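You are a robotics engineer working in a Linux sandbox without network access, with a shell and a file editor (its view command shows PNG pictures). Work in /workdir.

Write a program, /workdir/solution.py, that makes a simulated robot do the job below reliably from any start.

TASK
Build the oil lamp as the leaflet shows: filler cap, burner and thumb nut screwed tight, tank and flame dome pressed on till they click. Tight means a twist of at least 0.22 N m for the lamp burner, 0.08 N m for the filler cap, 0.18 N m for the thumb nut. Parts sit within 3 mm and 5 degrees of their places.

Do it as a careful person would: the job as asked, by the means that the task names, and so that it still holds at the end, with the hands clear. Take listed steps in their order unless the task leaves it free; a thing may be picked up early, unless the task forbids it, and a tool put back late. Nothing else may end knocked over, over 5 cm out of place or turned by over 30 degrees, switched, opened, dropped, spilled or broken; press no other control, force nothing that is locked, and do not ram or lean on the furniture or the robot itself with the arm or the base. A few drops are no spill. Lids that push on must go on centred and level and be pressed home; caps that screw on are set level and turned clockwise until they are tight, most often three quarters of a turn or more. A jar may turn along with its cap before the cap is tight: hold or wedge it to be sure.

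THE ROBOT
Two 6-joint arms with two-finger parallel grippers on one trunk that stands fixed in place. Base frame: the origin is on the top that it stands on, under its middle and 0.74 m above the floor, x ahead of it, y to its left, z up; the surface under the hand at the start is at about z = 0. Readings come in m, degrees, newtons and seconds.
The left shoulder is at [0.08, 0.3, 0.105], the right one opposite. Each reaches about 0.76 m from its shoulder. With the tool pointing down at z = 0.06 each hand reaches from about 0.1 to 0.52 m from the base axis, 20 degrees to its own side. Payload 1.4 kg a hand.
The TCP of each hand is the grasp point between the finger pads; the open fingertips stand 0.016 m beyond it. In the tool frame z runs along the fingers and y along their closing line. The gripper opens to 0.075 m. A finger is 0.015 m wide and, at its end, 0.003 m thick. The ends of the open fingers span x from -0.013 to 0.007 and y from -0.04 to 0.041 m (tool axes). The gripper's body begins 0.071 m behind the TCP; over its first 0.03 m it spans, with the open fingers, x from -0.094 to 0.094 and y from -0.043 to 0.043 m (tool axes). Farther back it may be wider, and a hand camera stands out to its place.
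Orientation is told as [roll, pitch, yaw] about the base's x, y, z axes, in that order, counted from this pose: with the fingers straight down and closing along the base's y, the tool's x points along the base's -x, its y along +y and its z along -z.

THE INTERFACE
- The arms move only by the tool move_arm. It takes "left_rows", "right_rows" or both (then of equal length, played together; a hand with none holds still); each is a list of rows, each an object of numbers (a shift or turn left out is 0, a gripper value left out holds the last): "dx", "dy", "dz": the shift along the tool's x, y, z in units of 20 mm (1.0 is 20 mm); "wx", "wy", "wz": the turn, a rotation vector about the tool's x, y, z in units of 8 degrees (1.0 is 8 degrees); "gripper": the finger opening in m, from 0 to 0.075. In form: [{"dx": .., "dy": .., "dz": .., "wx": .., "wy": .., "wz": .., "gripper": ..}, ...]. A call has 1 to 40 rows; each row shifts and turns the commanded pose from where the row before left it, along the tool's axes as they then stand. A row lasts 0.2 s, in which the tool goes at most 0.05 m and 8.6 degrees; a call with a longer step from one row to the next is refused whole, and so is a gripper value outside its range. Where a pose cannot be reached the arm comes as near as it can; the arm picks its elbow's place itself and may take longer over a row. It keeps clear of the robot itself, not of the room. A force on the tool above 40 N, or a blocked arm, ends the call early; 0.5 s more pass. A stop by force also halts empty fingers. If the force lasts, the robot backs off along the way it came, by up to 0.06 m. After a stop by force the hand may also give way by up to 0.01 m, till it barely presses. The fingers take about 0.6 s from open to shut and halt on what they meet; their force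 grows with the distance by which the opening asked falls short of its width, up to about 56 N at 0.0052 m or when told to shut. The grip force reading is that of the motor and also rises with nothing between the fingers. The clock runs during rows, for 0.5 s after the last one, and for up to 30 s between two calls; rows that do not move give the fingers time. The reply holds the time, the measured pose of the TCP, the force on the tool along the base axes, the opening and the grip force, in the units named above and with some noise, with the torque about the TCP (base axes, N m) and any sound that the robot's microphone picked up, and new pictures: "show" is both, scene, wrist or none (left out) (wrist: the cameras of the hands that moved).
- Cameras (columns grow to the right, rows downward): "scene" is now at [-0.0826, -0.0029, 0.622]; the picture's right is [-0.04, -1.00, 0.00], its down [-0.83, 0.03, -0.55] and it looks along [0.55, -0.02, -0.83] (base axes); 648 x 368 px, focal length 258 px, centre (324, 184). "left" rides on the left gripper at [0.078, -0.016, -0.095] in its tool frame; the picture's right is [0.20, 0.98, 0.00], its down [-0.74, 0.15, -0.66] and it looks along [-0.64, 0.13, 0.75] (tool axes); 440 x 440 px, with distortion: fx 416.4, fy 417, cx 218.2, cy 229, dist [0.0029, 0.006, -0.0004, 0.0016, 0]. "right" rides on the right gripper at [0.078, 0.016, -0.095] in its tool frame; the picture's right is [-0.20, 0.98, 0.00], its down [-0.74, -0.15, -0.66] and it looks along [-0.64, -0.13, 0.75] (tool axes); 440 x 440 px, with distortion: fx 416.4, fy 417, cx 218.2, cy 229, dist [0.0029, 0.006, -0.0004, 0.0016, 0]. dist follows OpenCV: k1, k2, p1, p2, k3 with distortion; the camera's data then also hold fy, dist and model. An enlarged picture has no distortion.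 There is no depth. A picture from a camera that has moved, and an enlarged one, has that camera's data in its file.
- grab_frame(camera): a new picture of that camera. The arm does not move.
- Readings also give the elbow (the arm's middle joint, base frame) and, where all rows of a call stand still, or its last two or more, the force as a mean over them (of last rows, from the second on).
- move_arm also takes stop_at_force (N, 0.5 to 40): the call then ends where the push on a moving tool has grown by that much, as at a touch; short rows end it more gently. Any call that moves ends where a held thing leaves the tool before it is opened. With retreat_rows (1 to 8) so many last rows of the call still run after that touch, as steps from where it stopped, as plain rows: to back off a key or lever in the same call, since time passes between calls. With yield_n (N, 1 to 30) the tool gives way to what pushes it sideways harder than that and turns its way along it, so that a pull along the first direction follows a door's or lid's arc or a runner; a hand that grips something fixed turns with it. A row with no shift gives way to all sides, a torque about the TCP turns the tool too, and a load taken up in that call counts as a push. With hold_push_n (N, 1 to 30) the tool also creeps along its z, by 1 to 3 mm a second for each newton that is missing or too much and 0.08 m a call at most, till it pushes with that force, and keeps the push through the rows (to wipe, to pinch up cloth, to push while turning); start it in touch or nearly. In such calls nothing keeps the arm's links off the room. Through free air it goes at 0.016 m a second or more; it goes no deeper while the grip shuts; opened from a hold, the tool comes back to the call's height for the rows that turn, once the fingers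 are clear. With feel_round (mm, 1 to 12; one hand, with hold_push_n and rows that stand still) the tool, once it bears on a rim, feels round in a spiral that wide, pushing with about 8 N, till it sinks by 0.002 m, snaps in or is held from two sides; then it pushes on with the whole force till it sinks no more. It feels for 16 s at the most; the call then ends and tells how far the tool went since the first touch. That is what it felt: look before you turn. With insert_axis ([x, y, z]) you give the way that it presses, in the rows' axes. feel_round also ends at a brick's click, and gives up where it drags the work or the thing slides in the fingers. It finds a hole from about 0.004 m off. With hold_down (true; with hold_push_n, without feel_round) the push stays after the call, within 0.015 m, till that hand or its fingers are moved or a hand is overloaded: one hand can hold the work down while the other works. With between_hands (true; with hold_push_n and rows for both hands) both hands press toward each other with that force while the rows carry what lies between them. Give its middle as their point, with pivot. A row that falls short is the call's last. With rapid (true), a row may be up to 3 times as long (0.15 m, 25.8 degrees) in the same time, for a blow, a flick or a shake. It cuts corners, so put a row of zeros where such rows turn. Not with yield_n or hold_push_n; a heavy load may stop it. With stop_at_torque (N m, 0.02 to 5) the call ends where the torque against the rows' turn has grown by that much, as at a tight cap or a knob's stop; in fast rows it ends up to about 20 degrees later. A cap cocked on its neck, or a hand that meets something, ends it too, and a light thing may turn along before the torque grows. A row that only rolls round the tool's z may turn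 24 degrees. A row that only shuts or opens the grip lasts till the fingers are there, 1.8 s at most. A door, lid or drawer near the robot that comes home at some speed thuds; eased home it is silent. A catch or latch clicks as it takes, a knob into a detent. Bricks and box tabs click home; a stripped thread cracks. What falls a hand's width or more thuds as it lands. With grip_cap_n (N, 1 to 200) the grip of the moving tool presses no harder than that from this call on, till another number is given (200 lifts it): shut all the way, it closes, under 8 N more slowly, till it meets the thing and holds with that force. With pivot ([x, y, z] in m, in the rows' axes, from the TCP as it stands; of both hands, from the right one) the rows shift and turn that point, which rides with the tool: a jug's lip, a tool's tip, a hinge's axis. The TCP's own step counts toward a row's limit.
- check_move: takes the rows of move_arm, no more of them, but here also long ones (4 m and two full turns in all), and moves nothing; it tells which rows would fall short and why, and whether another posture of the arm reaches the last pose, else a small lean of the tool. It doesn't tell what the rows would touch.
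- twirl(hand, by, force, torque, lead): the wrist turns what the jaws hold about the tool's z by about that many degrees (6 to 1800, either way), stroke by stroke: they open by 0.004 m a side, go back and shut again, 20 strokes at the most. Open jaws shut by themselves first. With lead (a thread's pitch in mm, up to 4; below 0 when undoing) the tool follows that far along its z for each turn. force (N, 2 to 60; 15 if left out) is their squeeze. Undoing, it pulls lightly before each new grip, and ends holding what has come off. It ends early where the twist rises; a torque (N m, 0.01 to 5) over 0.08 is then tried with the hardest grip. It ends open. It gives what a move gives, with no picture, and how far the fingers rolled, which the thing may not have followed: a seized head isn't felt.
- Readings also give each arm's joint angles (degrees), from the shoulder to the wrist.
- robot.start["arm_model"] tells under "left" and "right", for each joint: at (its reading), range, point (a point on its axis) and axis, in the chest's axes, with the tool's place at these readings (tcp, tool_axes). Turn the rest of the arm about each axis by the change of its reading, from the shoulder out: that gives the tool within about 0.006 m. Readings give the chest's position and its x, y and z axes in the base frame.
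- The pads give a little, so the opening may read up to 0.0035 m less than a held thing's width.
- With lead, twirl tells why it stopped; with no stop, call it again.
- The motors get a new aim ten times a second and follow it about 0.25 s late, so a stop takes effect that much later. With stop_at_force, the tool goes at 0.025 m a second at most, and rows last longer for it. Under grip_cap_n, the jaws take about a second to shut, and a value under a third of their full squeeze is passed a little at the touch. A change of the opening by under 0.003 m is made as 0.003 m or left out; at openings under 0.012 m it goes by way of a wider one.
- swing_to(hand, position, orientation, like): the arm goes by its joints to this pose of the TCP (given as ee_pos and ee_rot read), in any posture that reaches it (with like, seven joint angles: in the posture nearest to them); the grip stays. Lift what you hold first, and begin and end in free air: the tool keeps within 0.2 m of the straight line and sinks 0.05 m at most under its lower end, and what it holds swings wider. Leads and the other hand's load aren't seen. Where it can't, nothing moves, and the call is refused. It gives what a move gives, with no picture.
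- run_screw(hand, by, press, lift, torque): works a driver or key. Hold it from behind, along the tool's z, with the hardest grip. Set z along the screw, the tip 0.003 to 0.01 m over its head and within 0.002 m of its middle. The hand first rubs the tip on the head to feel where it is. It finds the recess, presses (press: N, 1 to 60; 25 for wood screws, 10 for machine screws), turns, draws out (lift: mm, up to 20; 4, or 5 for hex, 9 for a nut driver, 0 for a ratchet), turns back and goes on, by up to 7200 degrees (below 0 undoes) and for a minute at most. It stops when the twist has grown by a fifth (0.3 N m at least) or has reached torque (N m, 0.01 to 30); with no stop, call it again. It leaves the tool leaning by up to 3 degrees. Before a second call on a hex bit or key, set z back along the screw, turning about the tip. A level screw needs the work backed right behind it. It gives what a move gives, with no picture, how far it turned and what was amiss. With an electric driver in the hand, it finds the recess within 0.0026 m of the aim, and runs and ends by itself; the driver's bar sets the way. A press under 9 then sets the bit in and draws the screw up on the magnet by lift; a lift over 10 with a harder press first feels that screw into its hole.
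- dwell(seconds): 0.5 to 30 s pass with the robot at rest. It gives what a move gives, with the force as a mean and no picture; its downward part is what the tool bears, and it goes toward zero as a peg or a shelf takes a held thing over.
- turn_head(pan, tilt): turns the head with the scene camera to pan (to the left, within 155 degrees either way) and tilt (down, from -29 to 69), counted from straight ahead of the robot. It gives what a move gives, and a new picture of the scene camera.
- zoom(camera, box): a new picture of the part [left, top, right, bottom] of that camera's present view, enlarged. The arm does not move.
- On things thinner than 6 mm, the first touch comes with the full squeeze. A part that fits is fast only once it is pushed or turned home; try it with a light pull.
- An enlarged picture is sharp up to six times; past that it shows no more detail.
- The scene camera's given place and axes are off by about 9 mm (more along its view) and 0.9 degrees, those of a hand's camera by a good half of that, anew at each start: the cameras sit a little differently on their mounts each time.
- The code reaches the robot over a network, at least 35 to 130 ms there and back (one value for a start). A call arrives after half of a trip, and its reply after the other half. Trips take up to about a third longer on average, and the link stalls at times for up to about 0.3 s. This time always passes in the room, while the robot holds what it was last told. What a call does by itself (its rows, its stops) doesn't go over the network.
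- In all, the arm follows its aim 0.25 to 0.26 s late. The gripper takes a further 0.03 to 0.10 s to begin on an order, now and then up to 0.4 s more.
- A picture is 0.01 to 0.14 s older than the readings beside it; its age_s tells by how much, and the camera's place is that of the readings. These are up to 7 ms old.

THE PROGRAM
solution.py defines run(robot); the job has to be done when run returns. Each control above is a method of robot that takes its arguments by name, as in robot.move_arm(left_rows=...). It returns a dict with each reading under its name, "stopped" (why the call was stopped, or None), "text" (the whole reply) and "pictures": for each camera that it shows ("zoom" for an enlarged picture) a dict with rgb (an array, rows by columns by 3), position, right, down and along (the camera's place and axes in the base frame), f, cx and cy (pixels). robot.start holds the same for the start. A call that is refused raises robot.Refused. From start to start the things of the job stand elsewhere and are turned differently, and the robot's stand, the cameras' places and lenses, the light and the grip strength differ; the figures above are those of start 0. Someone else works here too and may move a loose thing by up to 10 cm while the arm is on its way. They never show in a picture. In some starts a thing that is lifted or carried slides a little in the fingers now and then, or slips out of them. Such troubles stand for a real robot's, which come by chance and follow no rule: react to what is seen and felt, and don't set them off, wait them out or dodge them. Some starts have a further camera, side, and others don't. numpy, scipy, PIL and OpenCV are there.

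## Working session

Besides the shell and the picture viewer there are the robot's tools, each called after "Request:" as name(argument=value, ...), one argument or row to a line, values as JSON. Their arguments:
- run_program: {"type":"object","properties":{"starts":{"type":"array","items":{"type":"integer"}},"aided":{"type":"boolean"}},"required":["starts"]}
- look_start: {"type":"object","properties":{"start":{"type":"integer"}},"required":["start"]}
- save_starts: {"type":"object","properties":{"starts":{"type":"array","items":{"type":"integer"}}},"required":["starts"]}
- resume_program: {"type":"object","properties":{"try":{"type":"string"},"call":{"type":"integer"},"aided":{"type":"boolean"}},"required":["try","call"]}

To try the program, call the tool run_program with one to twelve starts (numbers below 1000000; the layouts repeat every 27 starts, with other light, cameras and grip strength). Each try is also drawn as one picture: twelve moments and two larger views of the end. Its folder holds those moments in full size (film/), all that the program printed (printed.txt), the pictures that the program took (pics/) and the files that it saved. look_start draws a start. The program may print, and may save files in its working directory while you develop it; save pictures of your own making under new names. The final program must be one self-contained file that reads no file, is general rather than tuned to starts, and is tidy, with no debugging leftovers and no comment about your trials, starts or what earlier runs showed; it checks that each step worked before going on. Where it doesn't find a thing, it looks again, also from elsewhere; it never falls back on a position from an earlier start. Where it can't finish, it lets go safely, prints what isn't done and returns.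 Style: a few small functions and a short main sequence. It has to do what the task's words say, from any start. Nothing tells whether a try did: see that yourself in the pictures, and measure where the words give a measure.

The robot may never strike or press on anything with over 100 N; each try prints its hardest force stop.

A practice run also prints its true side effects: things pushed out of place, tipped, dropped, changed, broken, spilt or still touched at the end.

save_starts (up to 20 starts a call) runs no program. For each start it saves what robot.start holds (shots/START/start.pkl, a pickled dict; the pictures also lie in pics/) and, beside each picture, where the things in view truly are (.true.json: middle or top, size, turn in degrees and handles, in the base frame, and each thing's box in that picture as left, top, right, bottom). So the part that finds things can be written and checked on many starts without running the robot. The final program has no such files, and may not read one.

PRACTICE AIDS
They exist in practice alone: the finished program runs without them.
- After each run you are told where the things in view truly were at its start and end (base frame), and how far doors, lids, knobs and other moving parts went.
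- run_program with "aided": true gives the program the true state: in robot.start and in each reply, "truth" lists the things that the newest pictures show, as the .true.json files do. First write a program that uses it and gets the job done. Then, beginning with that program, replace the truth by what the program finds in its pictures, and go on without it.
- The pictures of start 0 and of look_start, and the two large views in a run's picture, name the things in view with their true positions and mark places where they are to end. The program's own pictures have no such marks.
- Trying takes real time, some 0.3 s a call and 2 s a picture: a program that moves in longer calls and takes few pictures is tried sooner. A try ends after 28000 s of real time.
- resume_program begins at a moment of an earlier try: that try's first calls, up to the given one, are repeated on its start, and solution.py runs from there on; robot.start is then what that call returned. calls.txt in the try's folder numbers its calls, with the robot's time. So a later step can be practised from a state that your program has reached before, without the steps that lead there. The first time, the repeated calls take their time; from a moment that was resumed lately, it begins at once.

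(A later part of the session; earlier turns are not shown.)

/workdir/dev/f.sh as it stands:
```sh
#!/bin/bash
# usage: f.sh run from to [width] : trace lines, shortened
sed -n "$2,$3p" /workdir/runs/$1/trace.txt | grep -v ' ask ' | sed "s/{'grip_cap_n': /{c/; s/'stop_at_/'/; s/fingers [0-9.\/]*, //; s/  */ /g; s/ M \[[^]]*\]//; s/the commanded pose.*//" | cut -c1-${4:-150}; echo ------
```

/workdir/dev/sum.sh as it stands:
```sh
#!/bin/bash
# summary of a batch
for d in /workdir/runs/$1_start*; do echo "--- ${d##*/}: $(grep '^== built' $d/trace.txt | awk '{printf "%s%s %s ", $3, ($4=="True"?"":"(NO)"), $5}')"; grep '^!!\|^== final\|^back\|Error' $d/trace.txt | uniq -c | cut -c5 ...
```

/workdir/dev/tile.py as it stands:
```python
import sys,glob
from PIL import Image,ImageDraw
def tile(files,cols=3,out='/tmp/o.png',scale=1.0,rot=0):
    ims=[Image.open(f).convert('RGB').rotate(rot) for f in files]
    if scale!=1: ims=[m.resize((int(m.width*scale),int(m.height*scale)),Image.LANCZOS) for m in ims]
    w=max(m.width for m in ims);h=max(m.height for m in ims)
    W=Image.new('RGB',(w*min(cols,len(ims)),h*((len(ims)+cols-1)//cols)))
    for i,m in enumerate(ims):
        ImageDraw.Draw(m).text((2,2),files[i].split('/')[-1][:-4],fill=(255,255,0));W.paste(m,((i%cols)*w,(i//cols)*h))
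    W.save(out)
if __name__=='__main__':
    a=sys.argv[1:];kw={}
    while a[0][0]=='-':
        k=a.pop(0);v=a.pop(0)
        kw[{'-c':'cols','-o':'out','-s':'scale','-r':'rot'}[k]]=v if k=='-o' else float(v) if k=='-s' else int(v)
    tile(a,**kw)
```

Request:
run_program(
  starts=[54,56,57,61,63,64,65,66,68],
)

```text
start 54: the program ran to its end; ended at 1788 s after 1106 calls; force stops 0; side effects: none; picture: runs/033_start54/film.png
truly, at the start (base frame, m): lamp stand middle [0.389, -0.005, 0.106], turned -11.0 degrees; cork washer middle [0.405, 0.225, 0.02], turned -90.0 degrees; lamp wick middle [0.405, 0.295, 0.06], turned -90.0 degrees; chimney collar middle [0.193, 0.055, 0.01], turned -116.0 degrees; glass chimney middle [0.216, -0.06, 0.08], turned 164.0 degrees; tin reflector middle [0.374, 0.407, 0.023], turned 147.0 degrees; oil tank middle [0.27, 0.184, 0.033], turned 6.0 degrees; lamp burner middle [0.249, -0.242, 0.022], turned -96.0 degrees; flame dome middle [0.455, -0.312, 0.02], turned -34.0 degrees; filler cap middle [0.434, -0.158, 0.008], turned 110.0 degrees; thumb nut middle [0.094, -0.18, 0.007], turned -178.0 degrees; leaflet middle [0.609, -0.151, 0.133], turned -90.0 degrees
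truly, at the end (base frame, m): lamp stand middle [0.3, -0.054, 0.106], turned -113.0 degrees; cork washer middle [0.277, -0.026, 0.062], turned -116.0 degrees; lamp wick middle [0.278, -0.028, 0.066], turned -102.0 degrees; chimney collar middle [0.277, -0.028, 0.092], turned -149.0 degrees; glass chimney middle [0.278, -0.027, 0.166], turned 126.0 degrees; tin reflector middle [0.349, -0.058, 0.147], turned -113.0 degrees; oil tank middle [0.272, -0.042, 0.043], turned -113.0 degrees; lamp burner middle [0.278, -0.027, 0.086], turned 33.0 degrees; flame dome middle [0.278, -0.027, 0.108], turned 47.0 degrees; filler cap middle [0.254, -0.085, 0.068], turned 171.0 degrees; thumb nut middle [0.362, -0.063, 0.207], turned -134.0 degrees

start 56: the program ran to its end; ended at 1979 s after 1157 calls; force stops 0; side effects: none; picture: runs/033_start56/film.png
truly, at the start (base frame, m): lamp stand middle [0.365, -0.037, 0.106], turned -52.0 degrees; cork washer middle [0.269, 0.092, 0.02], turned -45.0 degrees; lamp wick middle [0.219, 0.141, 0.06], turned -45.0 degrees; chimney collar middle [0.354, -0.394, 0.01], turned 175.0 degrees; glass chimney middle [0.581, -0.312, 0.08], turned 38.0 degrees; tin reflector middle [0.036, 0.168, 0.022], turned 68.0 degrees; oil tank middle [0.145, -0.07, 0.033], turned -112.0 degrees; lamp burner middle [0.509, -0.165, 0.022], turned 37.0 degrees; flame dome middle [0.254, -0.14, 0.02], turned -83.0 degrees; filler cap middle [0.248, -0.223, 0.008], turned -128.0 degrees; thumb nut middle [0.545, -0.239, 0.007], turned -78.0 degrees; leaflet middle [0.642, 0.047, 0.133], turned -43.0 degrees
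truly, at the end (base frame, m): lamp stand middle [0.303, -0.098, 0.106], turned -115.0 degrees; cork washer middle [0.282, -0.072, 0.062], turned -123.0 degrees; chimney collar middle [0.281, -0.071, 0.092], turned -51.0 degrees; glass chimney middle [0.281, -0.07, 0.166], turned 25.0 degrees; tin reflector middle [0.351, -0.104, 0.147], turned -115.0 degrees; oil tank middle [0.275, -0.085, 0.043], turned -115.0 degrees; lamp burner middle [0.281, -0.071, 0.086], turned 92.0 degrees; flame dome middle [0.281, -0.071, 0.108], turned 78.0 degrees; filler cap middle [0.255, -0.127, 0.068], turned 100.0 degrees; thumb nut middle [0.365, -0.109, 0.207], turned -30.0 degrees

start 57: the program ran to its end; ended at 1925 s after 1123 calls; force stops 0; side effects: none; picture: runs/033_start57/film.png
truly, at the start (base frame, m): lamp stand middle [0.357, 0.254, 0.106], turned 114.0 degrees; cork washer middle [0.404, 0.442, 0.016], turned -88.0 degrees; chimney collar middle [0.267, -0.03, 0.01], turned -67.0 degrees; glass chimney middle [0.442, -0.1, 0.08], turned 166.0 degrees; oil tank middle [0.146, 0.455, 0.033], turned 170.0 degrees; lamp burner middle [0.336, 0.101, 0.022], turned 170.0 degrees; flame dome middle [0.304, -0.109, 0.02], turned 120.0 degrees; filler cap middle [0.383, 0.001, 0.008], turned -126.0 degrees; thumb nut middle [0.231, -0.185, 0.007], turned -46.0 degrees; leaflet middle [0.612, 0.079, 0.133], turned -89.0 degrees
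truly, at the end (base frame, m): lamp stand middle [0.195, -0.017, 0.106], turned -134.0 degrees; cork washer middle [0.185, 0.016, 0.062], turned 168.0 degrees; chimney collar middle [0.184, 0.015, 0.092], turned 41.0 degrees; glass chimney middle [0.183, 0.013, 0.166], turned -168.0 degrees; tin reflector middle [0.24, -0.038, 0.147], turned -135.0 degrees; oil tank middle [0.173, 0.004, 0.043], turned -134.0 degrees; lamp burner middle [0.184, 0.016, 0.086], turned 123.0 degrees; flame dome middle [0.184, 0.016, 0.108], turned 10.0 degrees; filler cap middle [0.14, -0.028, 0.068], turned -96.0 degrees; thumb nut middle [0.25, -0.048, 0.207], turned -112.0 degrees

start 61: the program ran to its end; ended at 2114 s after 1314 calls; force stops 0; side effects: none; picture: runs/033_start61/film.png
truly, at the start (base frame, m): lamp stand middle [0.366, 0.074, 0.106], turned 170.0 degrees; cork washer middle [0.355, 0.275, 0.02], turned -90.0 degrees; lamp wick middle [0.355, 0.345, 0.06], turned -90.0 degrees; chimney collar middle [0.215, 0.218, 0.01], turned -74.0 degrees; glass chimney middle [0.099, -0.121, 0.08], turned -25.0 degrees; tin reflector middle [0.268, 0.476, 0.016], turned -54.0 degrees; oil tank middle [0.486, 0.259, 0.033], turned 169.0 degrees; lamp burner middle [0.343, -0.069, 0.022], turned -53.0 degrees; flame dome middle [0.423, -0.163, 0.02], turned 17.0 degrees; filler cap middle [0.381, -0.217, 0.008], turned 90.0 degrees; thumb nut middle [0.114, -0.227, 0.007], turned -85.0 degrees; leaflet middle [0.603, -0.075, 0.133], turned -88.0 degrees
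truly, at the end (base frame, m): lamp stand middle [0.256, 0.045, 0.106], turned -122.0 degrees; cork washer middle [0.237, 0.076, 0.062], turned -155.0 degrees; lamp wick middle [0.239, 0.075, 0.066], turned -117.0 degrees; chimney collar middle [0.237, 0.076, 0.092], turned -14.0 degrees; glass chimney middle [0.236, 0.077, 0.166], turned 1.0 degrees; tin reflector middle [0.304, 0.034, 0.147], turned -122.0 degrees; oil tank middle [0.23, 0.062, 0.043], turned -122.0 degrees; lamp burner middle [0.238, 0.075, 0.086], turned 17.0 degrees; flame dome middle [0.238, 0.075, 0.108], turned 91.0 degrees; filler cap middle [0.205, 0.023, 0.068], turned 97.0 degrees; thumb nut middle [0.316, 0.027, 0.207], turned -173.0 degrees

start 63: the program ran to its end; ended at 1607 s after 973 calls; force stops 0; side effects: none; picture: runs/033_start63/film.png
truly, at the start (base frame, m): lamp stand middle [0.366, -0.075, 0.106], turned -14.0 degrees; cork washer middle [0.405, 0.125, 0.02], turned -90.0 degrees; lamp wick middle [0.405, 0.195, 0.06], turned -90.0 degrees; chimney collar middle [0.458, -0.291, 0.01], turned 162.0 degrees; tin reflector middle [0.505, 0.277, 0.016], turned 25.0 degrees; oil tank middle [0.176, 0.184, 0.033], turned 54.0 degrees; lamp burner middle [0.33, -0.253, 0.022], turned -115.0 degrees; flame dome middle [0.227, 0.026, 0.02], turned 42.0 degrees; filler cap middle [0.263, -0.257, 0.008], turned 126.0 degrees; thumb nut middle [0.514, 0.006, 0.007], turned -101.0 degrees; leaflet middle [0.637, -0.271, 0.133], turned -88.0 degrees
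truly, at the end (base frame, m): lamp stand middle [0.254, -0.018, 0.106], turned -117.0 degrees; cork washer middle [0.233, 0.01, 0.062], turned -124.0 degrees; lamp wick middle [0.235, 0.01, 0.066], turned -162.0 degrees; chimney collar middle [0.233, 0.009, 0.092], turned -151.0 degrees; glass chimney middle [0.234, 0.01, 0.166], turned -16.0 degrees; tin reflector middle [0.303, -0.025, 0.147], turned -117.0 degrees; oil tank middle [0.227, -0.004, 0.043], turned -117.0 degrees; lamp burner middle [0.234, 0.01, 0.086], turned -92.0 degrees; flame dome middle [0.234, 0.01, 0.108], turned -130.0 degrees; filler cap middle [0.206, -0.045, 0.068], turned -166.0 degrees; thumb nut middle [0.316, -0.032, 0.207], turned -158.0 degrees

start 64: the program ran to its end; ended at 1940 s after 1198 calls; force stops 0; side effects: none; picture: runs/033_start64/film.png
truly, at the start (base frame, m): lamp stand middle [0.37, 0.08, 0.106], turned -35.0 degrees; cork washer middle [0.598, 0.239, 0.01], turned -135.0 degrees; lamp wick middle [0.636, 0.276, 0.06], turned -135.0 degrees; chimney collar middle [0.171, -0.249, 0.01], turned -129.0 degrees; glass chimney middle [0.244, -0.055, 0.08], turned 23.0 degrees; tin reflector middle [0.584, 0.363, 0.016], turned -96.0 degrees; oil tank middle [0.395, 0.302, 0.033], turned 1.0 degrees; lamp burner middle [0.057, 0.074, 0.022], turned 63.0 degrees; flame dome middle [0.216, -0.176, 0.02], turned -121.0 degrees; filler cap middle [0.126, 0.022, 0.008], turned 145.0 degrees; thumb nut middle [0.174, 0.123, 0.007], turned -175.0 degrees; leaflet middle [0.452, -0.225, 0.133], turned -135.0 degrees
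truly, at the end (base frame, m): lamp stand middle [0.275, -0.001, 0.106], turned -114.0 degrees; cork washer middle [0.253, 0.028, 0.062], turned 95.0 degrees; lamp wick middle [0.254, 0.026, 0.066], turned 144.0 degrees; chimney collar middle [0.252, 0.026, 0.092], turned -100.0 degrees; glass chimney middle [0.251, 0.025, 0.166], turned 70.0 degrees; tin reflector middle [0.323, -0.006, 0.147], turned -115.0 degrees; oil tank middle [0.246, 0.012, 0.043], turned -115.0 degrees; lamp burner middle [0.253, 0.026, 0.086], turned 119.0 degrees; flame dome middle [0.253, 0.026, 0.108], turned -74.0 degrees; filler cap middle [0.227, -0.03, 0.068], turned 168.0 degrees; thumb nut middle [0.337, -0.012, 0.207], turned 84.0 degrees

start 65: the program ran to its end; ended at 1546 s after 929 calls; force stops 0; side effects: none; picture: runs/033_start65/film.png
truly, at the start (base frame, m): lamp stand middle [0.303, -0.075, 0.106], turned -88.0 degrees; cork washer middle [0.405, 0.125, 0.02], turned -90.0 degrees; lamp wick middle [0.405, 0.195, 0.06], turned -90.0 degrees; chimney collar middle [0.344, -0.256, 0.01], turned 13.0 degrees; glass chimney middle [0.24, -0.387, 0.08], turned -89.0 degrees; tin reflector middle [0.535, 0.274, 0.016], turned -53.0 degrees; oil tank middle [0.162, 0.121, 0.033], turned -54.0 degrees; lamp burner middle [0.433, -0.272, 0.022], turned -158.0 degrees; flame dome middle [0.246, -0.279, 0.02], turned 68.0 degrees; filler cap middle [0.355, -0.458, 0.008], turned 108.0 degrees; thumb nut middle [0.479, 0.01, 0.007], turned 81.0 degrees; leaflet middle [0.632, -0.271, 0.133], turned -100.0 degrees
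truly, at the end (base frame, m): lamp stand middle [0.288, -0.043, 0.106], turned -110.0 degrees; cork washer middle [0.264, -0.016, 0.062], turned -115.0 degrees; lamp wick middle [0.265, -0.018, 0.066], turned -116.0 degrees; chimney collar middle [0.265, -0.018, 0.092], turned 41.0 degrees; glass chimney middle [0.266, -0.017, 0.166], turned 10.0 degrees; tin reflector middle [0.337, -0.045, 0.147], turned -111.0 degrees; oil tank middle [0.258, -0.032, 0.043], turned -111.0 degrees; lamp burner middle [0.264, -0.018, 0.086], turned -39.0 degrees; flame dome middle [0.264, -0.018, 0.108], turned 70.0 degrees; filler cap middle [0.242, -0.075, 0.068], turned -177.0 degrees; thumb nut middle [0.35, -0.05, 0.207], turned 21.0 degrees

start 66: the program ran to its end; ended at 1767 s after 1054 calls; force stops 0; side effects: none; picture: runs/033_start66/film.png
truly, at the start (base frame, m): lamp stand middle [0.391, -0.162, 0.106], turned 100.0 degrees; cork washer middle [0.405, 0.025, 0.02], turned -90.0 degrees; lamp wick middle [0.405, 0.095, 0.06], turned -90.0 degrees; chimney collar middle [0.206, -0.474, 0.01], turned 59.0 degrees; glass chimney middle [0.478, -0.485, 0.08], turned -134.0 degrees; tin reflector middle [0.29, 0.057, 0.016], turned 9.0 degrees; oil tank middle [0.146, 0.157, 0.033], turned 22.0 degrees; lamp burner middle [0.208, -0.215, 0.022], turned -29.0 degrees; flame dome middle [0.255, -0.304, 0.02], turned 29.0 degrees; filler cap middle [0.374, -0.327, 0.008], turned 175.0 degrees; thumb nut middle [0.438, -0.316, 0.007], turned -147.0 degrees; leaflet middle [0.651, -0.395, 0.133], turned -90.0 degrees
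truly, at the end (base frame, m): lamp stand middle [0.225, -0.01, 0.106], turned -122.0 degrees; cork washer middle [0.208, 0.019, 0.062], turned -117.0 degrees; chimney collar middle [0.207, 0.021, 0.092], turned -130.0 degrees; glass chimney middle [0.206, 0.022, 0.166], turned -74.0 degrees; tin reflector middle [0.273, -0.021, 0.147], turned -122.0 degrees; oil tank middle [0.199, 0.007, 0.043], turned -122.0 degrees; lamp burner middle [0.208, 0.02, 0.086], turned 18.0 degrees; flame dome middle [0.208, 0.02, 0.108], turned 124.0 degrees; filler cap middle [0.174, -0.032, 0.068], turned -137.0 degrees; thumb nut middle [0.285, -0.029, 0.207], turned -83.0 degrees

start 68: the program ran to its end; ended at 3306 s after 1539 calls; force stops 0; side effects: none; picture: runs/033_start68/film.png
truly, at the start (base frame, m): lamp stand middle [0.383, 0.023, 0.106], turned -86.0 degrees; cork washer middle [0.405, 0.225, 0.02], turned -90.0 degrees; lamp wick middle [0.405, 0.295, 0.06], turned -90.0 degrees; chimney collar middle [0.441, -0.133, 0.01], turned 12.0 degrees; glass chimney middle [0.385, -0.386, 0.08], turned -74.0 degrees; tin reflector middle [0.514, 0.394, 0.016], turned -127.0 degrees; oil tank middle [0.186, 0.051, 0.033], turned -151.0 degrees; lamp burner middle [0.318, -0.154, 0.022], turned -57.0 degrees; flame dome middle [0.351, 0.155, 0.02], turned -105.0 degrees; filler cap middle [0.319, -0.305, 0.008], turned 28.0 degrees; thumb nut middle [0.5, -0.28, 0.007], turned -15.0 degrees; leaflet middle [0.652, -0.158, 0.133], turned -95.0 degrees
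truly, at the end (base frame, m): lamp stand middle [0.276, 0.002, 0.106], turned -117.0 degrees; cork washer middle [0.405, 0.225, 0.02], turned -90.0 degrees; lamp wick middle [0.405, 0.295, 0.06], turned -90.0 degrees; chimney collar middle [0.441, -0.133, 0.01], turned 12.0 degrees; glass chimney middle [0.385, -0.386, 0.08], turned -74.0 degrees; tin reflector middle [0.514, 0.394, 0.016], turned -127.0 degrees; oil tank middle [0.212, 0.097, 0.039], turned -117.0 degrees; lamp burner middle [0.318, -0.154, 0.022], turned -57.0 degrees; flame dome middle [0.351, 0.155, 0.02], turned -105.0 degrees; filler cap middle [0.319, -0.305, 0.008], turned 28.0 degrees; thumb nut middle [0.5, -0.28, 0.007], turned -15.0 degrees
```

```bash
cd /workdir; bash dev/sum.sh 033 | cut -c1-200; grep -h '== TW nut' runs/033_*/trace.txt | cut -c1-160
```

```text
--- 033_start54: tank t281 cap t455 washer t524 burner t775 wick t848 collar t927 dome t1075 reflector t1247 nut t1695 chimney t1767 
  1 !! nut: the right arm was stopped: out of reach
  1 !! nut: no room to turn the nut
  1 !! chimney: the lamp is built
  1 == final tank 0.9/0.2/0.3 cap 0.1/0.6/0.3 washer 1.2/0.2/0.1 burner 0.3/0.6/0.2 wick 0.7/-0.2/0.6 collar 1.3/0.4/0.1 dome 0.1/-0.0/0.1 reflector 1.3/0.7/1.6 nut 0.6/0.7/0.4 chimney 0.9/-0.8/0.
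--- 033_start56: tank t460 cap t628 washer t703 burner t946 wick t1036 collar t1120 dome t1247 reflector t1502 nut t1883 chimney t1957 
  1 !! tank: the tank is not where it was
  1 !! chimney: the lamp is built
  1 == final tank 0.8/0.5/0.1 cap 0.0/0.7/0.4 washer 1.2/0.2/0.1 burner 0.3/0.4/0.5 wick 0.9/-0.2/0.5 collar 0.7/0.1/0.3 dome 0.2/-0.1/1.1 reflector 1.0/0.9/1.5 nut 0.8/1.0/0.4 chimney 0.3/-0.1/0.
--- 033_start57: tank t426 cap t615 washer t689 burner t896 wick t964 collar t1045 dome t1134 reflector t1449 nut t1796 chimney t1901 
  1 !! tank: the stand is not where it was
  1 !! tank: the stand did not slide all the way
  1 !! reflector: the left arm was stopped: stopped in row 30 (left hand): the held thing left the tool; the commanded pose is now the measured one
  1 !! reflector: the reflector is not where it was
  1 !! chimney: the lamp is built
  1 == final tank 0.3/0.5/0.2 cap 0.7/2.0/8.7 washer 0.8/0.3/1.0 burner 0.2/0.6/0.3 wick 0.6/-0.1/0.4 collar 1.0/0.4/0.2 dome 0.1/-0.1/0.5 reflector 0.4/-0.2/0.7 nut 0.5/1.2/0.8 chimney 1.4/0.3/0.
--- 033_start61: tank t656 cap t856 washer t934 burner t1172 wick t1252 collar t1335 dome t1416 reflector t1522 nut t1990 chimney t2089 
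  1 !! tank: the tank is not where it was
  2 !! tank: the tank is not to be seen
  1 !! nut: the right arm was stopped: out of reach
  1 !! chimney: the lamp is built
  1 == final tank 0.7/0.0/0.3 cap 0.2/0.8/1.0 washer 1.5/0.2/0.2 burner 0.3/0.6/0.6 wick 0.8/-0.1/0.2 collar 1.0/0.2/0.2 dome 0.1/-0.2/0.6 reflector 1.3/0.9/1.7 nut 0.3/1.6/0.9 chimney 0.3/-1.2/0.
--- 033_start63: tank t288 cap t477 washer t568 burner t805 wick t874 collar t962 dome t1048 reflector t1146 nut t1504 chimney t1584 
  1 !! chimney: the lamp is built
  1 == final tank 0.7/0.2/0.2 cap 0.2/0.6/0.2 washer 1.0/0.2/0.2 burner 0.1/0.7/0.4 wick 0.7/-0.1/0.5 collar 1.1/0.3/0.2 dome 0.3/-0.0/0.4 reflector 1.0/0.7/1.4 nut 0.7/1.4/1.4 chimney 1.0/-0.5/0.
--- 033_start64: tank t296 cap t476 washer t552 burner t816 wick t895 collar t1010 dome t1144 reflector t1328 nut t1792 chimney t1918 
  1 !! nut: the nut is not where it was
  1 !! chimney: the lamp is built
  1 == final tank 0.6/1.0/0.2 cap 0.2/0.7/0.5 washer 1.3/0.2/0.5 burner 0.4/0.5/0.2 wick 1.0/-0.1/0.0 collar 1.4/0.9/0.1 dome 0.3/0.1/0.4 reflector 0.7/0.3/0.7 nut 0.2/1.1/0.8 chimney 1.2/0.7/0.7
--- 033_start65: tank t245 cap t426 washer t494 burner t768 wick t844 collar t910 dome t992 reflector t1085 nut t1456 chimney t1525 
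  1 !! chimney: the lamp is built
  1 == final tank 0.6/0.4/0.6 cap 0.1/0.6/0.4 washer 1.2/0.2/0.1 burner 0.2/0.7/0.4 wick 0.8/-0.1/0.6 collar 0.7/0.1/0.3 dome 0.1/-0.1/0.7 reflector 0.9/0.7/1.1 nut 0.5/1.4/1.3 chimney 1.1/-0.4/0.
--- 033_start66: tank t363 cap t565 washer t671 burner t917 wick t1004 collar t1102 dome t1180 reflector t1268 nut t1611 chimney t1744 
  1 !! chimney: the lamp is built
  1 == final tank 0.9/0.6/0.2 cap 0.2/0.6/0.8 washer 0.9/0.2/0.2 burner 0.1/0.4/0.5 wick 0.9/-0.2/0.3 collar 1.5/0.7/0.5 dome 0.1/-0.0/0.5 reflector 1.0/0.6/1.3 nut 0.2/1.4/0.3 chimney 1.1/-0.3/0.
--- 033_start68: tank(NO) t3302 
  1 !! tank: the left arm was stopped: stopped in row 14 (left hand): the held thing left the tool; the commanded pose is now the measured one
  1 !! tank: the right hand has no proper grip
 17 !! tank: the tank is not to be seen
  1 !! tank: not done: tank, cap, washer, burner, wick, collar, dome, reflector, nut, chimney
  1 == final 
== TW nut 1.5:0.4/0.15 3.0:1.3/0.19 4.5:2.4/0.28 6.0:4.2/0.34 7.5:5.2/0.32 9.0:6.7/0.33
== TW nut 1.5:-0.1/0.16 3.0:0.3/0.34 4.5:1.8/0.37 6.0:3.0/0.40 7.5:4.3/0.41 9.0:5.6/0.45
== TW nut 1.5:-0.0/0.15 3.0:0.7/0.26 4.5:2.1/0.32 6.0:3.5/0.36 7.5:4.7/0.40 9.0:5.9/0.37
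== TW nut 1.5:0.1/0.16 3.0:0.8/0.25 4.5:2.1/0.32 6.0:3.2/0.31 7.5:5.0/0.36 9.0:6.1/0.36
== TW nut 1.5:-0.1/0.07 3.0:0.4/0.21 4.5:1.4/0.22 6.0:3.1/0.29 7.5:4.5/0.31 9.0:5.8/0.35
== TW nut 1.5:0.2/0.19 3.0:1.0/0.32 4.5:2.4/0.32 6.0:3.5/0.39 7.5:4.9/0.39 9.0:6.3/0.37
== TW nut 1.5:-0.1/0.03 3.0:0.3/0.29 4.5:1.4/0.32 6.0:2.7/0.34 7.5:3.9/0.34 9.0:5.3/0.34
== TW nut 1.5:0.2/0.18 3.0:0.9/0.32 4.5:1.8/0.34 6.0:3.3/0.45 7.5:4.5/0.41 9.0:6.2/0.44
```

View /workdir/runs/033_start68/film.png

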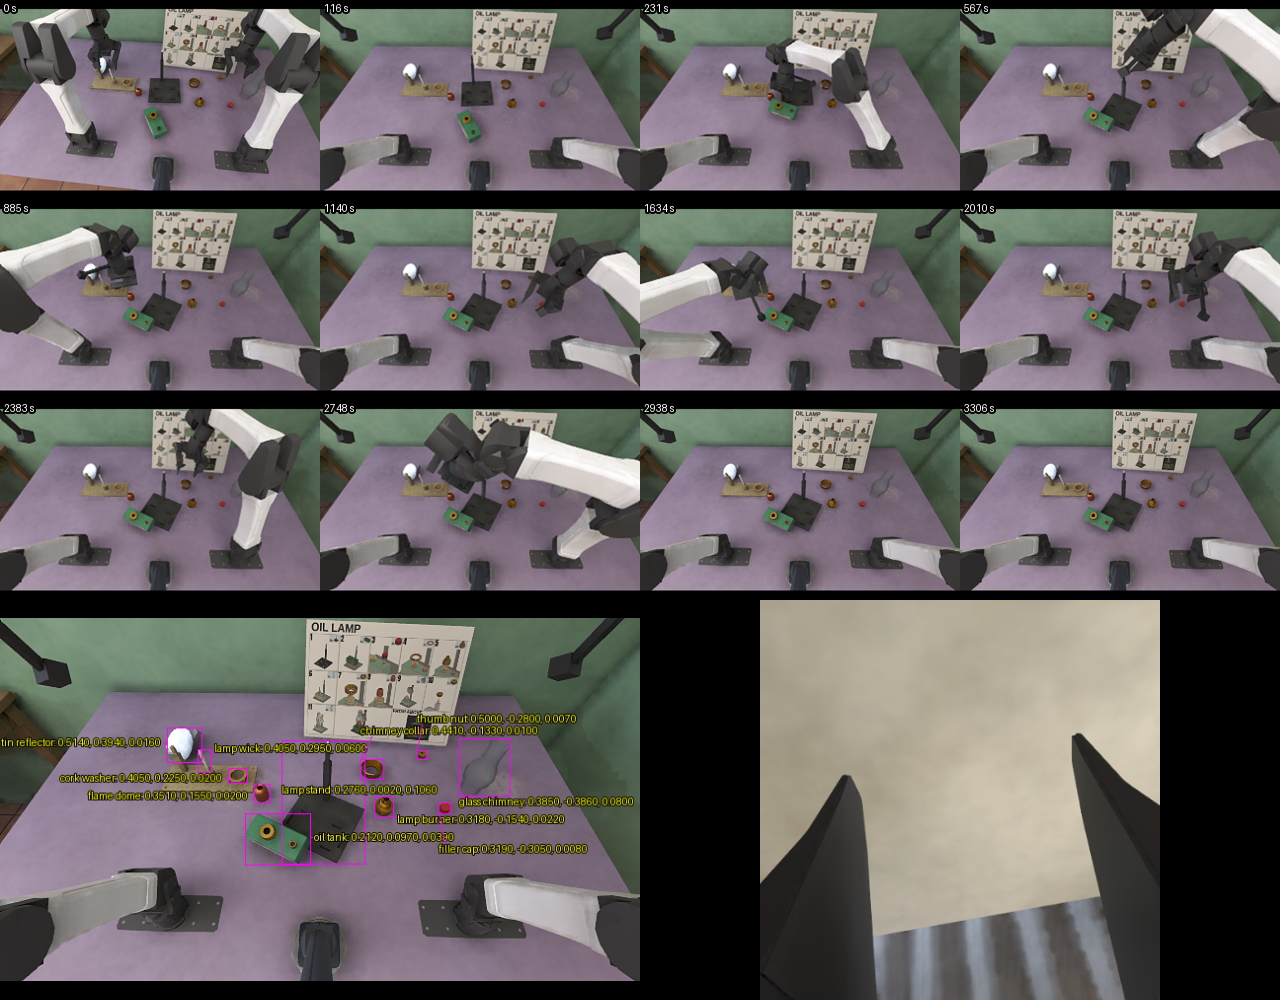

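```bash
cd /workdir && grep -n '^>\|^!!' runs/033_start68/trace.txt | head -24; L=$(grep -n '> set_aside\|> take' runs/033_start68/trace.txt | head -1 | cut -d: -f1); bash dev/f.sh 033_start68 $L $((L+95)) 170
```

```text
58:> set_aside tank (real 224s)
62:> take tank left w58 f0 t0 a0 (real 232s)
76:> lay_down left (real 247s)
78:!! tank: the left arm was stopped: stopped in row 14 (left hand): the held thing left the tool; the commanded pose is now the measured one
79:> recover (real 251s)
97:> slide_on (real 290s)
98:> take stand right w66 f3 t15 a0 (real 291s)
118:!! tank: the right hand has no proper grip
119:> recover (real 314s)
136:> slide_on (real 366s)
137:> take stand left w66 f0 t20 a0 (real 367s)
153:> let_go left (real 399s)
243:!! tank: the tank is not to be seen
244:> recover (real 566s)
337:!! tank: the tank is not to be seen
338:> recover (real 749s)
426:!! tank: the tank is not to be seen
427:> recover (real 909s)
520:!! tank: the tank is not to be seen
521:> recover (real 1075s)
606:!! tank: the tank is not to be seen
607:> recover (real 1235s)
695:!! tank: the tank is not to be seen
696:> recover (real 1409s)
> set_aside tank (real 224s)
#61 t134 R n17 p [ 392. -201.4 423.8] F [-0.2 -0.1 -0.2] g74.4/0 
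#62 t136 R n9 p [ 336.5 -283.9 526.6] F [-0. 0.3 -0.7] g74.4/0 
> take tank left w58 f0 t0 a0 (real 232s)
#64 t137 L n1 {c200} p [338.6 305.3 492.1] F [-0.5 -0.1 0.2] g74.9/0 
#66 t143 L n25 p [276.1 87.9 158.7] F [ 0. -0.2 0.9] g74.9/0 
#67 t145 L n10 p [199.4 77.3 96.7] F [0.1 0.1 0.6] g74.9/0 
 #68 look L: tank 0.69/4.0 
#69 t147 L n5 p [205.1 76.2 66.9] F [ 0.1 -0.9 0.5] g74.9/0 
 #70 look L: tank 0.71/1.7 
#71 t149 L n3 {'force': 20} p [204.1 74.6 57.4] F [-0. 0.3 0.5] g74.9/0 
#72 t151 L n4 {'force': 15} p [203.9 75.6 38.4] F [-0.1 -0.4 0.4] g74.9/0 
#73 t152 L n3 {'force': 20} p [203.4 75.5 37.2] F [ 0.1 -0.4 0.8] g74.9/0 
#74 t153 L n3 {'force': 20} p [203.7 75.7 36.9] F [ 0.2 -0.1 0.8] g74.9/0 
#75 t155 L n1 {c200} p [203.4 75.2 36.6] F [-0.8 1.8 1.9] g57.6/50 
#76 t156 L n5 p [202.4 76.2 56.1] F [-0.1 -0. -2. ] g57.6/50 
 #77 look L: tank 0.66/1.2 
> lay_down left (real 247s)
#79 t161 L n40 p [300.2 132.2 109.2] F [ 0.7 -1. 0.5] g0.0/38 stopped in row 14: the held thing left the tool
!! tank: the left arm was stopped: stopped in row 14 (left hand): the held thing left the tool; 
> recover (real 251s)
#80 t162 L n1 p [300.1 132.1 109.2] F [ 0.5 -0.3 0.1] g0.0/39 
#81 t163 L n1 {c200} p [300. 132. 109.1] F [0.1 0.2 0.1] g14.9/0 
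#82 t165 L n7 {'force': 15} p [295.4 139.1 149.2] F [ 0.3 -0.5 -0.7] g14.9/0 
#83 t166 R n1 p [ 335.7 -283.9 527.1] F [-0.3 0.5 0.8] g74.4/0 
#84 t167 R n1 {c200} p [ 335.2 -284. 526.3] F [-0.2 0.2 0.2] g74.4/0 
#86 t171 L n17 p [375.8 247.9 356. ] F [ 0.1 -0.1 -0.6] g14.9/0 
#87 t174 L n11 p [338.1 313.2 490.2] F [-0.3 -0. -0.9] g14.9/0 
#88 t175 turn_head R n0 {'pan': 0, 'tilt': 55} p [ 335.2 -284. 526.4] F [0.5 0.4 0.8] g74.4/0 
 #97 bearings scene True stand 0.65/0.0, rack 0.70/0.1, cap 0.58/0.2, washer 0.67/0.1, burner 0.60/0.0, wick 0.77/0.1, collar 0.66/0.0, nut 0.78/0.1, chimney 0.58/0.2, re
 find tank False 2.9s
 survey stand [396,6,105]; tank ?; rack [433,283,49]; leaflet [653,-168,131]; cap [315,-321,7]; washer [428,207,20]; burner [321,-168,21]; wick [431,277,61]; collar [446,
#99 t186 L n12 p [325.6 123.2 277. ] F [0. 0.1 0.1] g14.9/0 
#100 t188 L n8 p [251.6 80. 194.3] F [0.3 0.3 1. ] g14.9/0 
 #101 bearings left camera True stand 0.53/0.0, burner 0.73/0.0, collar 0.59/0.1, dome 0.70/0.1, nut 0.77/0.2
 find stand True 6.4s
 find tank False 0.3s
 #101 review gone [] stand [395,6,106]; tank ?
> slide_on (real 290s)
> take stand right w66 f3 t15 a0 (real 291s)
#103 t196 L n12 p [363.5 227.7 387.5] F [-0.4 0.1 -0.8] g14.9/0 
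#104 t198 L n8 p [335.9 311.4 490. ] F [-0.3 0. 0.2] g14.9/0 
#105 t199 R n1 {c200} p [ 335.3 -284. 526.6] F [ 0.1 0.1 -0.1] g74.4/0 
#107 t205 R n23 p [362.7 37.7 183.8] F [-1.4 -1.6 -1.2] g74.4/0 
#108 t207 R n8 p [349.5 50.9 96. ] F [-1.5 -1.7 -0.7] g74.4/0 
 #109 look R: stand 0.51/0.7, washer 0.59/1.2, wick 0.40/0.8, dome 0.63/0.5, reflector 0.56/0.3 
#110 t209 R n6 p [347.8 62.4 67.1] F [-0.2 -0.3 0.7] g74.4/0 
 #111 look R: stand 0.49/3.3, washer 0.59/3.4, wick 0.42/0.5, dome 0.61/0.6, reflector 0.56/0.1 
#112 t211 R n3 {'force': 20} p [343.2 65.4 56. ] F [-0.4 -0.7 0.4] g74.4/0 
#113 t212 R n3 {'force': 20} p [346.4 66.5 55.8] F [-2.5 -2.5 -0.5] g74.4/0 
#114 t214 R n3 {'force': 20} p [346.4 66.4 56.6] F [1.2 1.3 0.5] g74.4/0 
#115 t215 R n3 {'force': 20} p [344.8 65. 55.4] F [1.9 2.8 0.5] g74.4/0 
#116 t217 R n4 {'force': 15} p [341.4 63.6 45.7] F [-1.7 -0.9 10.4] g74.4/0 
#117 t218 R n3 {'force': 20} p [342.6 62.9 43.9] F [-4.5 -4.4 22.7] g73.9/0 
#118 t219 R n3 {'force': 20} p [341. 64.5 41.4] F [-6.4 -6.5 26.8] g73.9/0 
#119 t221 R n3 {'force': 20} p [341.2 64.5 38.6] F [-5.8 -5.9 27.2] g73.9/0 
#120 t222 R n3 {'force': 20} p [341.6 65. 38.2] F [-7.7 -8. 28.8] g73.9/0 
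#121 t223 R n3 {'force': 20} p [341.5 65.5 38.2] F [-7.9 -7.8 28.7] g73.7/0 
#122 t224 R n1 {c200} p [319.5 63.5 37.4] F [-6.4 -6.2 29.2] g0.0/38 
!! tank: the right hand has no proper grip
> recover (real 314s)
#123 t225 L n1 p [336.2 311.2 490.1] F [ 0.7 -0.4 1.5] g14.9/0 
#124 t226 L n1 {c200} p [336.6 311.1 490.6] F [-0.1 0.5 1. ] g30.0/0 
#125 t227 R n3 p [315.6 65.7 38.4] F [-2. -5.2 28.4] g0.0/39 
#126 t228 R n1 {c200} p [323. 66.8 38.1] F [ 0.5 -6.4 28.4] g15.4/1 
#127 t231 R n7 {'force': 15} p [332.5 71.9 59.1] F [ 0.3 0.6 -1.1] g14.9/0 
#129 t237 R n25 p [ 353.4 -171. 482.3] F [0.7 1. 1.5] g14.9/0 
#130 t239 R n8 p [ 337.7 -280.1 530.1] F [ 0.1 -0.3 1.5] g14.9/0 
#131 t240 turn_head R n0 {'pan': 0, 'tilt': 55} p [ 337.7 -280.1 530. ] F [0.4 0.7 1.1] g14.9/0 
 #140 bearings scene True stand 0.58/0.1, rack 0.71/0.1, cap 0.60/0.1, washer 0.65/0.1, burner 0.59/0.0, wick 0.79/0.0, collar 0.66/0.0, dome 0.57/0.1, nut 0.78/0.1, chim
 find tank False 2.8s
 survey stand [395,5,105]; tank ?; rack [433,282,49]; leaflet [653,-168,131]; cap [315,-321,7]; washer [427,207,20]; burner [321,-168,21]; wick [431,277,61]; collar [446,
#142 t253 R n20 p [304.8 -24.5 184.3] F [ 0.2 -0.4 0.7] g14.9/0 
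 #143 bearings right camera True stand 0.59/0.1, rack 0.50/0.2, washer 0.46/0.1, wick 0.67/0.1, dome 0.59/0.1, reflector 0.48/0.0
 find stand True 5.2s
 find tank False 1.8s
 #143 review gone [] stand [394,0,105]; tank ?
> slide_on (real 366s)
> take stand left w66 f0 t20 a0 (real 367s)
#145 t265 R n20 p [ 338.6 -282.9 527.1] F [-0.2 0.5 -0.6] g14.9/0 
#146 t266 L n1 {c200} p [336.3 311.8 490.6] F [0. 0.1 0.7] g74.6/0 
#148 t272 L n24 p [338.5 -42.1 151.1] F [-1.7 1. -1.1] g74.6/0 
#149 t274 L n8 p [361.5 16.3 84. ] F [-0.6 0.8 0.5] g74.6/0 
 #150 look L: stand 0.51/2.3, cap 0.55/4.5, burner 0.53/0.5, collar 0.65/0.4, nut 0.54/0.6, chimney 0.70/0.6 
#151 t276 L n5 p [359.1 7.5 57.9] F [-0.1 0.5 0.3] g74.6/0 
 #152 look L: stand 0.65/2.9, cap 0.46/3.3, burner 0.57/0.5, collar 0.64/0.1, nut 0.58/0.1, chimney 0.72/0.2 
#153 t278 L n3 {'force': 20} p [358.1 4.7 46.3] F [-1.2 1. 0. ] g74.6/0 
#154 t280 L n4 {'force': 15} p [359.2 -0.7 31.4] F [-0.2 0.2 0.8] g74.6/0 
#155 t281 L n3 {'force': 20} p [359. -2.3 28.4] F [0.3 0. 0.7] g74.6/0 
#156 t282 L n3 {'force': 20} p [359. -2.3 28.3] F [0. 0.1 0.9] g74.6/0 
#157 t283 L n3 {'force': 20} p [359.3 -1.9 28.2] F [-0.4 0.7 0.3] g74.6/0 
#158 t285 L n1 {c200} p [359.3 -2.2 27.9] F [0.7 1.4 3.3] g67.2/50 
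#159 t292 L n25 {'force': 25} p [237.9 2.2 27.3] F [11.4 -3.6 -0.4] g67.7/49 
#160 t293 L n2 p [238.8 1.1 27.2] F [ 5.2 -3.5 0.9] g67.7/50 
> let_go left (real 399s)
------
```

```bash
cd /workdir && grep -n '^>\|^!!\|survey\|find' runs/033_start61/trace.txt | head -48 | cut -c1-330
```

```text
15:  find stand True 9.6s
16:  find tank True 2.2s
17:  find rack True 3.5s
18:  find leaflet True 19.9s
19:  find cap True 1.9s
20:  find washer True 2.9s
21:  find burner True 3.0s
22:  find wick True 1.9s
23:  find collar True 3.0s
24:  find dome True 2.0s
25:  find nut True 2.9s
26:  find chimney True 5.3s
27:  find reflector True 15.8s
28:  survey stand [382,78,106]; tank [503,265,33]; rack [372,357,49]; leaflet [617,-71,131]; cap [399,-216,7]; washer [378,286,11] L3; burner [358,-66,22]; wick [370,351,60]; collar [229,224,10]; dome [440,-161,20]; nut [127,-224,7]; chimney [113,-118,80]; reflector [282,483,17] L51
53:> set_aside chimney (real 195s)
60:> take chimney right w40 f3 t40 a0 (real 204s)
73:> lay_down right (real 225s)
82:> let_go right (real 246s)
90:> slide_on (real 263s)
91:> take stand left w66 f3 t0 a0 (real 264s)
106:> let_go left (real 288s)
113:> mount tank (real 298s)
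114:> make_room tank (real 299s)
115:> set_aside tank (real 299s)
116:> take tank left w58 f1 t10 a0 (real 303s)
130:> lay_down left (real 317s)
139:> let_go left (real 334s)
143:  find tank False 4.6s
144:!! tank: the tank is not where it was
145:> recover (real 342s)
155:  find tank False 0.7s
156:  survey stand [249,47,105]; tank ?; rack [349,354,49]; leaflet [617,-71,131]; cap [376,-219,8]; washer [350,279,18]; burner [337,-68,22]; wick [349,349,60]; collar [207,221,10]; dome [418,-164,19]; nut [106,-227,7]; chimney [375,-399,80]; reflector [261,480,16] L52
160:  find tank False 0.1s
164:  find tank False 0.1s
169:  find tank False 0.2s
173:  find tank False 0.1s
178:  find tank False 0.2s
183:  find tank False 1.9s
189:  find tank False 0.1s
194:  find tank False 0.2s
200:  find tank False 0.1s
204:  find tank False 0.1s
208:  find tank False 0.1s
212:  find tank False 0.1s
217:  find tank False 0.1s
221:  find tank False 0.1s
226:  find tank False 0.1s
231:  find tank False 0.2s
```

```bash
cd /workdir && bash dev/f.sh 033_start61 113 156 250; ls runs/033_start61/v*survey* runs/033_start68/v*survey* | head -12; grep -n 'find tank True' runs/033_start61/trace.txt; ls runs/033_start61/*.pkl runs/033_start68/*.pkl | head -30
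```

```text
> mount tank (real 298s)
> make_room tank (real 299s)
> set_aside tank (real 299s)
> take tank left w58 f1 t10 a0 (real 303s)
#114 t226 L n1 {c200} p [422.8 246.3 132.9] F [-1.9 -0. -0.8] g75.0/0 
#116 t228 L n7 p [474. 261.1 97.8] F [-2.7 -0.1 -1.1] g75.0/0 
 #117 look L: tank 0.73/0.7 
#118 t230 L n5 p [479.5 260. 67.5] F [-1.4 0.4 -0.1] g75.0/0 
 #119 look L: tank 0.69/1.7 
#120 t232 L n3 {'force': 20} p [479.8 258.7 60.2] F [-0.1 -0.1 0.8] g75.0/0 
#121 t233 L n3 {'force': 20} p [479.8 258.7 60.1] F [-0.2 0.1 0.9] g75.0/0 
#122 t235 L n3 {'force': 20} p [480.8 258.1 58.1] F [-0.5 0.4 0.6] g75.0/0 
#123 t236 L n4 {'force': 15} p [483.1 258.8 40.3] F [-0.8 0.2 -0.1] g75.0/0 
#124 t238 L n3 {'force': 20} p [484. 257.8 38.5] F [ 2. -0.3 0.2] g75.0/0 
#125 t239 L n1 {c200} p [484.1 257.2 38.7] F [-0.5 0.2 -0.1] g57.6/55 
#126 t241 L n5 p [482. 256.6 56.2] F [ 0.4 0. -2.7] g57.6/55 
 #127 look L: tank 0.69/1.0 
> lay_down left (real 317s)
#129 t250 L n40 p [221.1 646.9 100.2] F [-0.2 0.4 -0.8] g57.6/54 
#130 t252 L n8 p [135.5 633. 78.5] F [ 0.1 0.3 -0.6] g57.6/55 
 #131 look L: tank 0.69/0.1 
#132 t254 L n5 p [133.6 631.4 55. ] F [ 0. -0.1 -0.5] g57.6/55 
#133 t256 L n3 {'force': 20} p [131.4 632.1 48.1] F [ 0.1 -1.9 -1.4] g57.6/55 
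#134 t257 L n3 {'force': 20} p [133.4 632.7 49.6] F [-0.3 1.3 -1.1] g57.6/55 
#135 t258 L n7 {'force': 8} p [133.6 632.9 43.1] F [-0.5 -2.2 -2.2] g57.6/55 stopped in row 5: 
#136 t259 L n1 p [133.6 632.9 43.2] F [-0. -0.6 -1. ] g57.6/55 
> let_go left (real 334s)
#137 t260 L n1 {c200} p [133.6 632.8 43.2] F [ 0.2 0.3 -0.1] g74.6/0 
#138 t262 L n6 p [138.5 628.5 76.7] F [-0.1 0.5 -1.2] g74.6/0 
 #139 look L: fingers 0.77/0.0 MISS tank
 find tank False 4.6s
!! tank: the tank is not where it was
> recover (real 342s)
#141 t265 L n1 p [138.6 628.7 77.1] F [-0.2 0.5 -0.8] g74.6/0 
#142 t266 L n1 {c200} p [138.6 628.7 77.2] F [-0.4 0.6 -0.8] g74.6/0 
#143 t269 L n6 {'force': 15} p [144.3 627.3 117. ] F [ 0.2 0.6 -1.1] g74.6/0 
#144 t270 R n1 p [ 337.7 -297.4 530.7] F [0.3 0.8 2.5] g62.3/0 
#145 t271 R n1 {c200} p [ 337.7 -297.4 530.6] F [0.4 0.1 1.6] g75.0/0 
#147 t277 L n29 p [378. 367.5 450.3] F [ 0. -0.1 -0.6] g74.6/0 
#148 t280 L n8 p [341.1 293.7 525. ] F [ 0. 0.6 -1.2] g74.6/0 
#149 t281 turn_head R n0 {'pan': 0, 'tilt': 55} p [ 337.7 -297.4 530.5] F [-0.2 -1. 1.4] g75.0/0 
 #158 bearings scene True stand 0.59/0.1, rack 0.69/0.1, cap 0.69/0.2, washer 0.43/0.4, burner 0.47/0.1, wick 0.72/0.1, collar 0.62/0.0, dome 0.70/0.1, nut 0.76/0.1, chimney 0.57/0.2, reflector 0.76/0.2
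 find tank False 0.7s
 survey stand [249,47,105]; tank ?; rack [349,354,49]; leaflet [617,-71,131]; cap [376,-219,8]; washer [350,279,18]; burner [337,-68,22]; wick [349,349,60]; collar [207,221,10]; dome [418,-164,19]; nut [106,-227,7]; chimney [375,-399,80]; reflector [
------
runs/033_start61/v024_survey.jpg
runs/033_start61/v1017_survey.jpg
runs/033_start61/v158_survey.jpg
runs/033_start61/v235_survey.jpg
runs/033_start61/v310_survey.jpg
runs/033_start68/v024_survey.jpg
runs/033_start68/v097_survey.jpg
runs/033_start68/v1070_survey.jpg
runs/033_start68/v1149_survey.jpg
runs/033_start68/v1230_survey.jpg
runs/033_start68/v1307_survey.jpg
runs/033_start68/v1388_survey.jpg
16:  find tank True 2.2s
327:  find tank True 0.8s
332:  find tank True 2.7s
runs/033_start61/cp_ready.pkl
runs/033_start61/raw139.pkl
runs/033_start61/raw871.pkl
runs/033_start61/review1032.pkl
runs/033_start61/review162.pkl
runs/033_start61/review165.pkl
runs/033_start61/review169.pkl
runs/033_start61/review172.pkl
runs/033_start61/review176.pkl
runs/033_start61/review180.pkl
runs/033_start61/review185.pkl
runs/033_start61/review189.pkl
runs/033_start61/review195.pkl
runs/033_start61/review198.pkl
runs/033_start61/review201.pkl
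runs/033_start61/review204.pkl
runs/033_start61/review208.pkl
runs/033_start61/review211.pkl
runs/033_start61/review215.pkl
runs/033_start61/review219.pkl
runs/033_start61/review239.pkl
runs/033_start61/review242.pkl
runs/033_start61/review245.pkl
runs/033_start61/review248.pkl
runs/033_start61/review252.pkl
runs/033_start61/review256.pkl
runs/033_start61/review260.pkl
runs/033_start61/review264.pkl
runs/033_start61/review270.pkl
runs/033_start61/review273.pkl
```

```bash
cd /workdir && python3 dev/tile.py -c 3 -s 0.8 -o /tmp/w/a.png runs/033_start61/v131.jpg runs/033_start61/v139.jpg runs/033_start61/v127.jpg && python3 dev/tile.py -c 1 -s 0.6 -o /tmp/w/b.png runs/033_start61/v158_survey.jpg runs/033_start68/v097_survey.jpg; sed -n 320,340p runs/033_start61/trace.txt | cut -c1-260
```

```text
> recover (real 655s)
#297 t577  L n1  p [337.4 295.8 527.5] F [ 0.2 -0.2  0.2] M [-0.01, 0.07, 0.01] g74.6/0 
#298 t578  L n1 {'grip_cap_n': 200} p [337.4 295.8 527.6] F [ 0.1 -0.  -0.3] M [-0.03, 0.04, -0.03] g74.6/0 
#299 t579  R n1  p [ 338.1 -297.3  530.2] F [-0.7 -0.1  0. ] M [-0.02, 0.04, -0.01] g75.0/0 
#300 t580  R n1 {'grip_cap_n': 200} p [ 338.1 -297.3  530.2] F [-0.1  0.1 -0.5] M [-0.04, 0.05, -0.01] g75.0/0 
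#301 t581 turn_head R n0 {'pan': 0, 'tilt': 55} p [ 338.1 -297.3  530.3] F [ 0.6 -0.6 -1.1] M [-0.04, 0.07, -0.01] g75.0/0 
  #310 bearings scene True stand 0.62/0.1, rack 0.73/0.1, cap 0.68/0.0, washer 0.70/0.0, burner 0.48/0.0, wick 0.72/0.0, collar 0.62/0.0, dome 0.70/0.1, nut 0.76/0.0, chimney 0.60/0.1, reflector 0.82/0.0
  find tank True 0.8s
  survey stand [248,46,106]; tank [131,627,33]; rack [349,352,49]; leaflet [617,-71,131]; cap [374,-220,8]; washer [348,277,20]; burner [335,-70,22]; wick [349,347,60]; collar [207,220,10]; dome [416,-165,19]; nut [104,-228,7]; chimney [371,-400,81]; reflector
#312 t593  L n21  p [123.8 613.4 164.5] F [-0.3 -0.1  0.6] M [0.03, 0.01, 0.04] g74.6/0 
#313 t596  L n8  p [ 59.5 593.4 118.1] F [ 0.1 -0.2  0.3] M [0.0, 0.03, 0.01] g74.6/0 
  #314 bearings left camera False 
  find tank True 2.7s
  #314 review gone [] tank [132,626,33]
> mount tank (real 683s)
> take tank left w58 f0 t0 a0 (real 684s)
#315 t600  L n1 {'grip_cap_n': 200} p [ 59.4 593.  117.7] F [0.3 0.2 0.5] M [0.01, -0.01, -0.01] g74.6/0 
#317 t602  L n10  p [128.3 633.1  98.4] F [-0.9 -2.1 -1.2] M [0.0, 0.0, 0.02] g74.6/0 
  #318 look L: fingers 0.85/0.1, tank 0.60/1.9 
#319 t604  L n5  p [130.6 634.   70.6] F [-0.3  0.1  0.9] M [0.02, 0.0, -0.02] g74.6/0 
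  #320 look L: fingers 0.85/0.0, tank 0.61/1.1 
```

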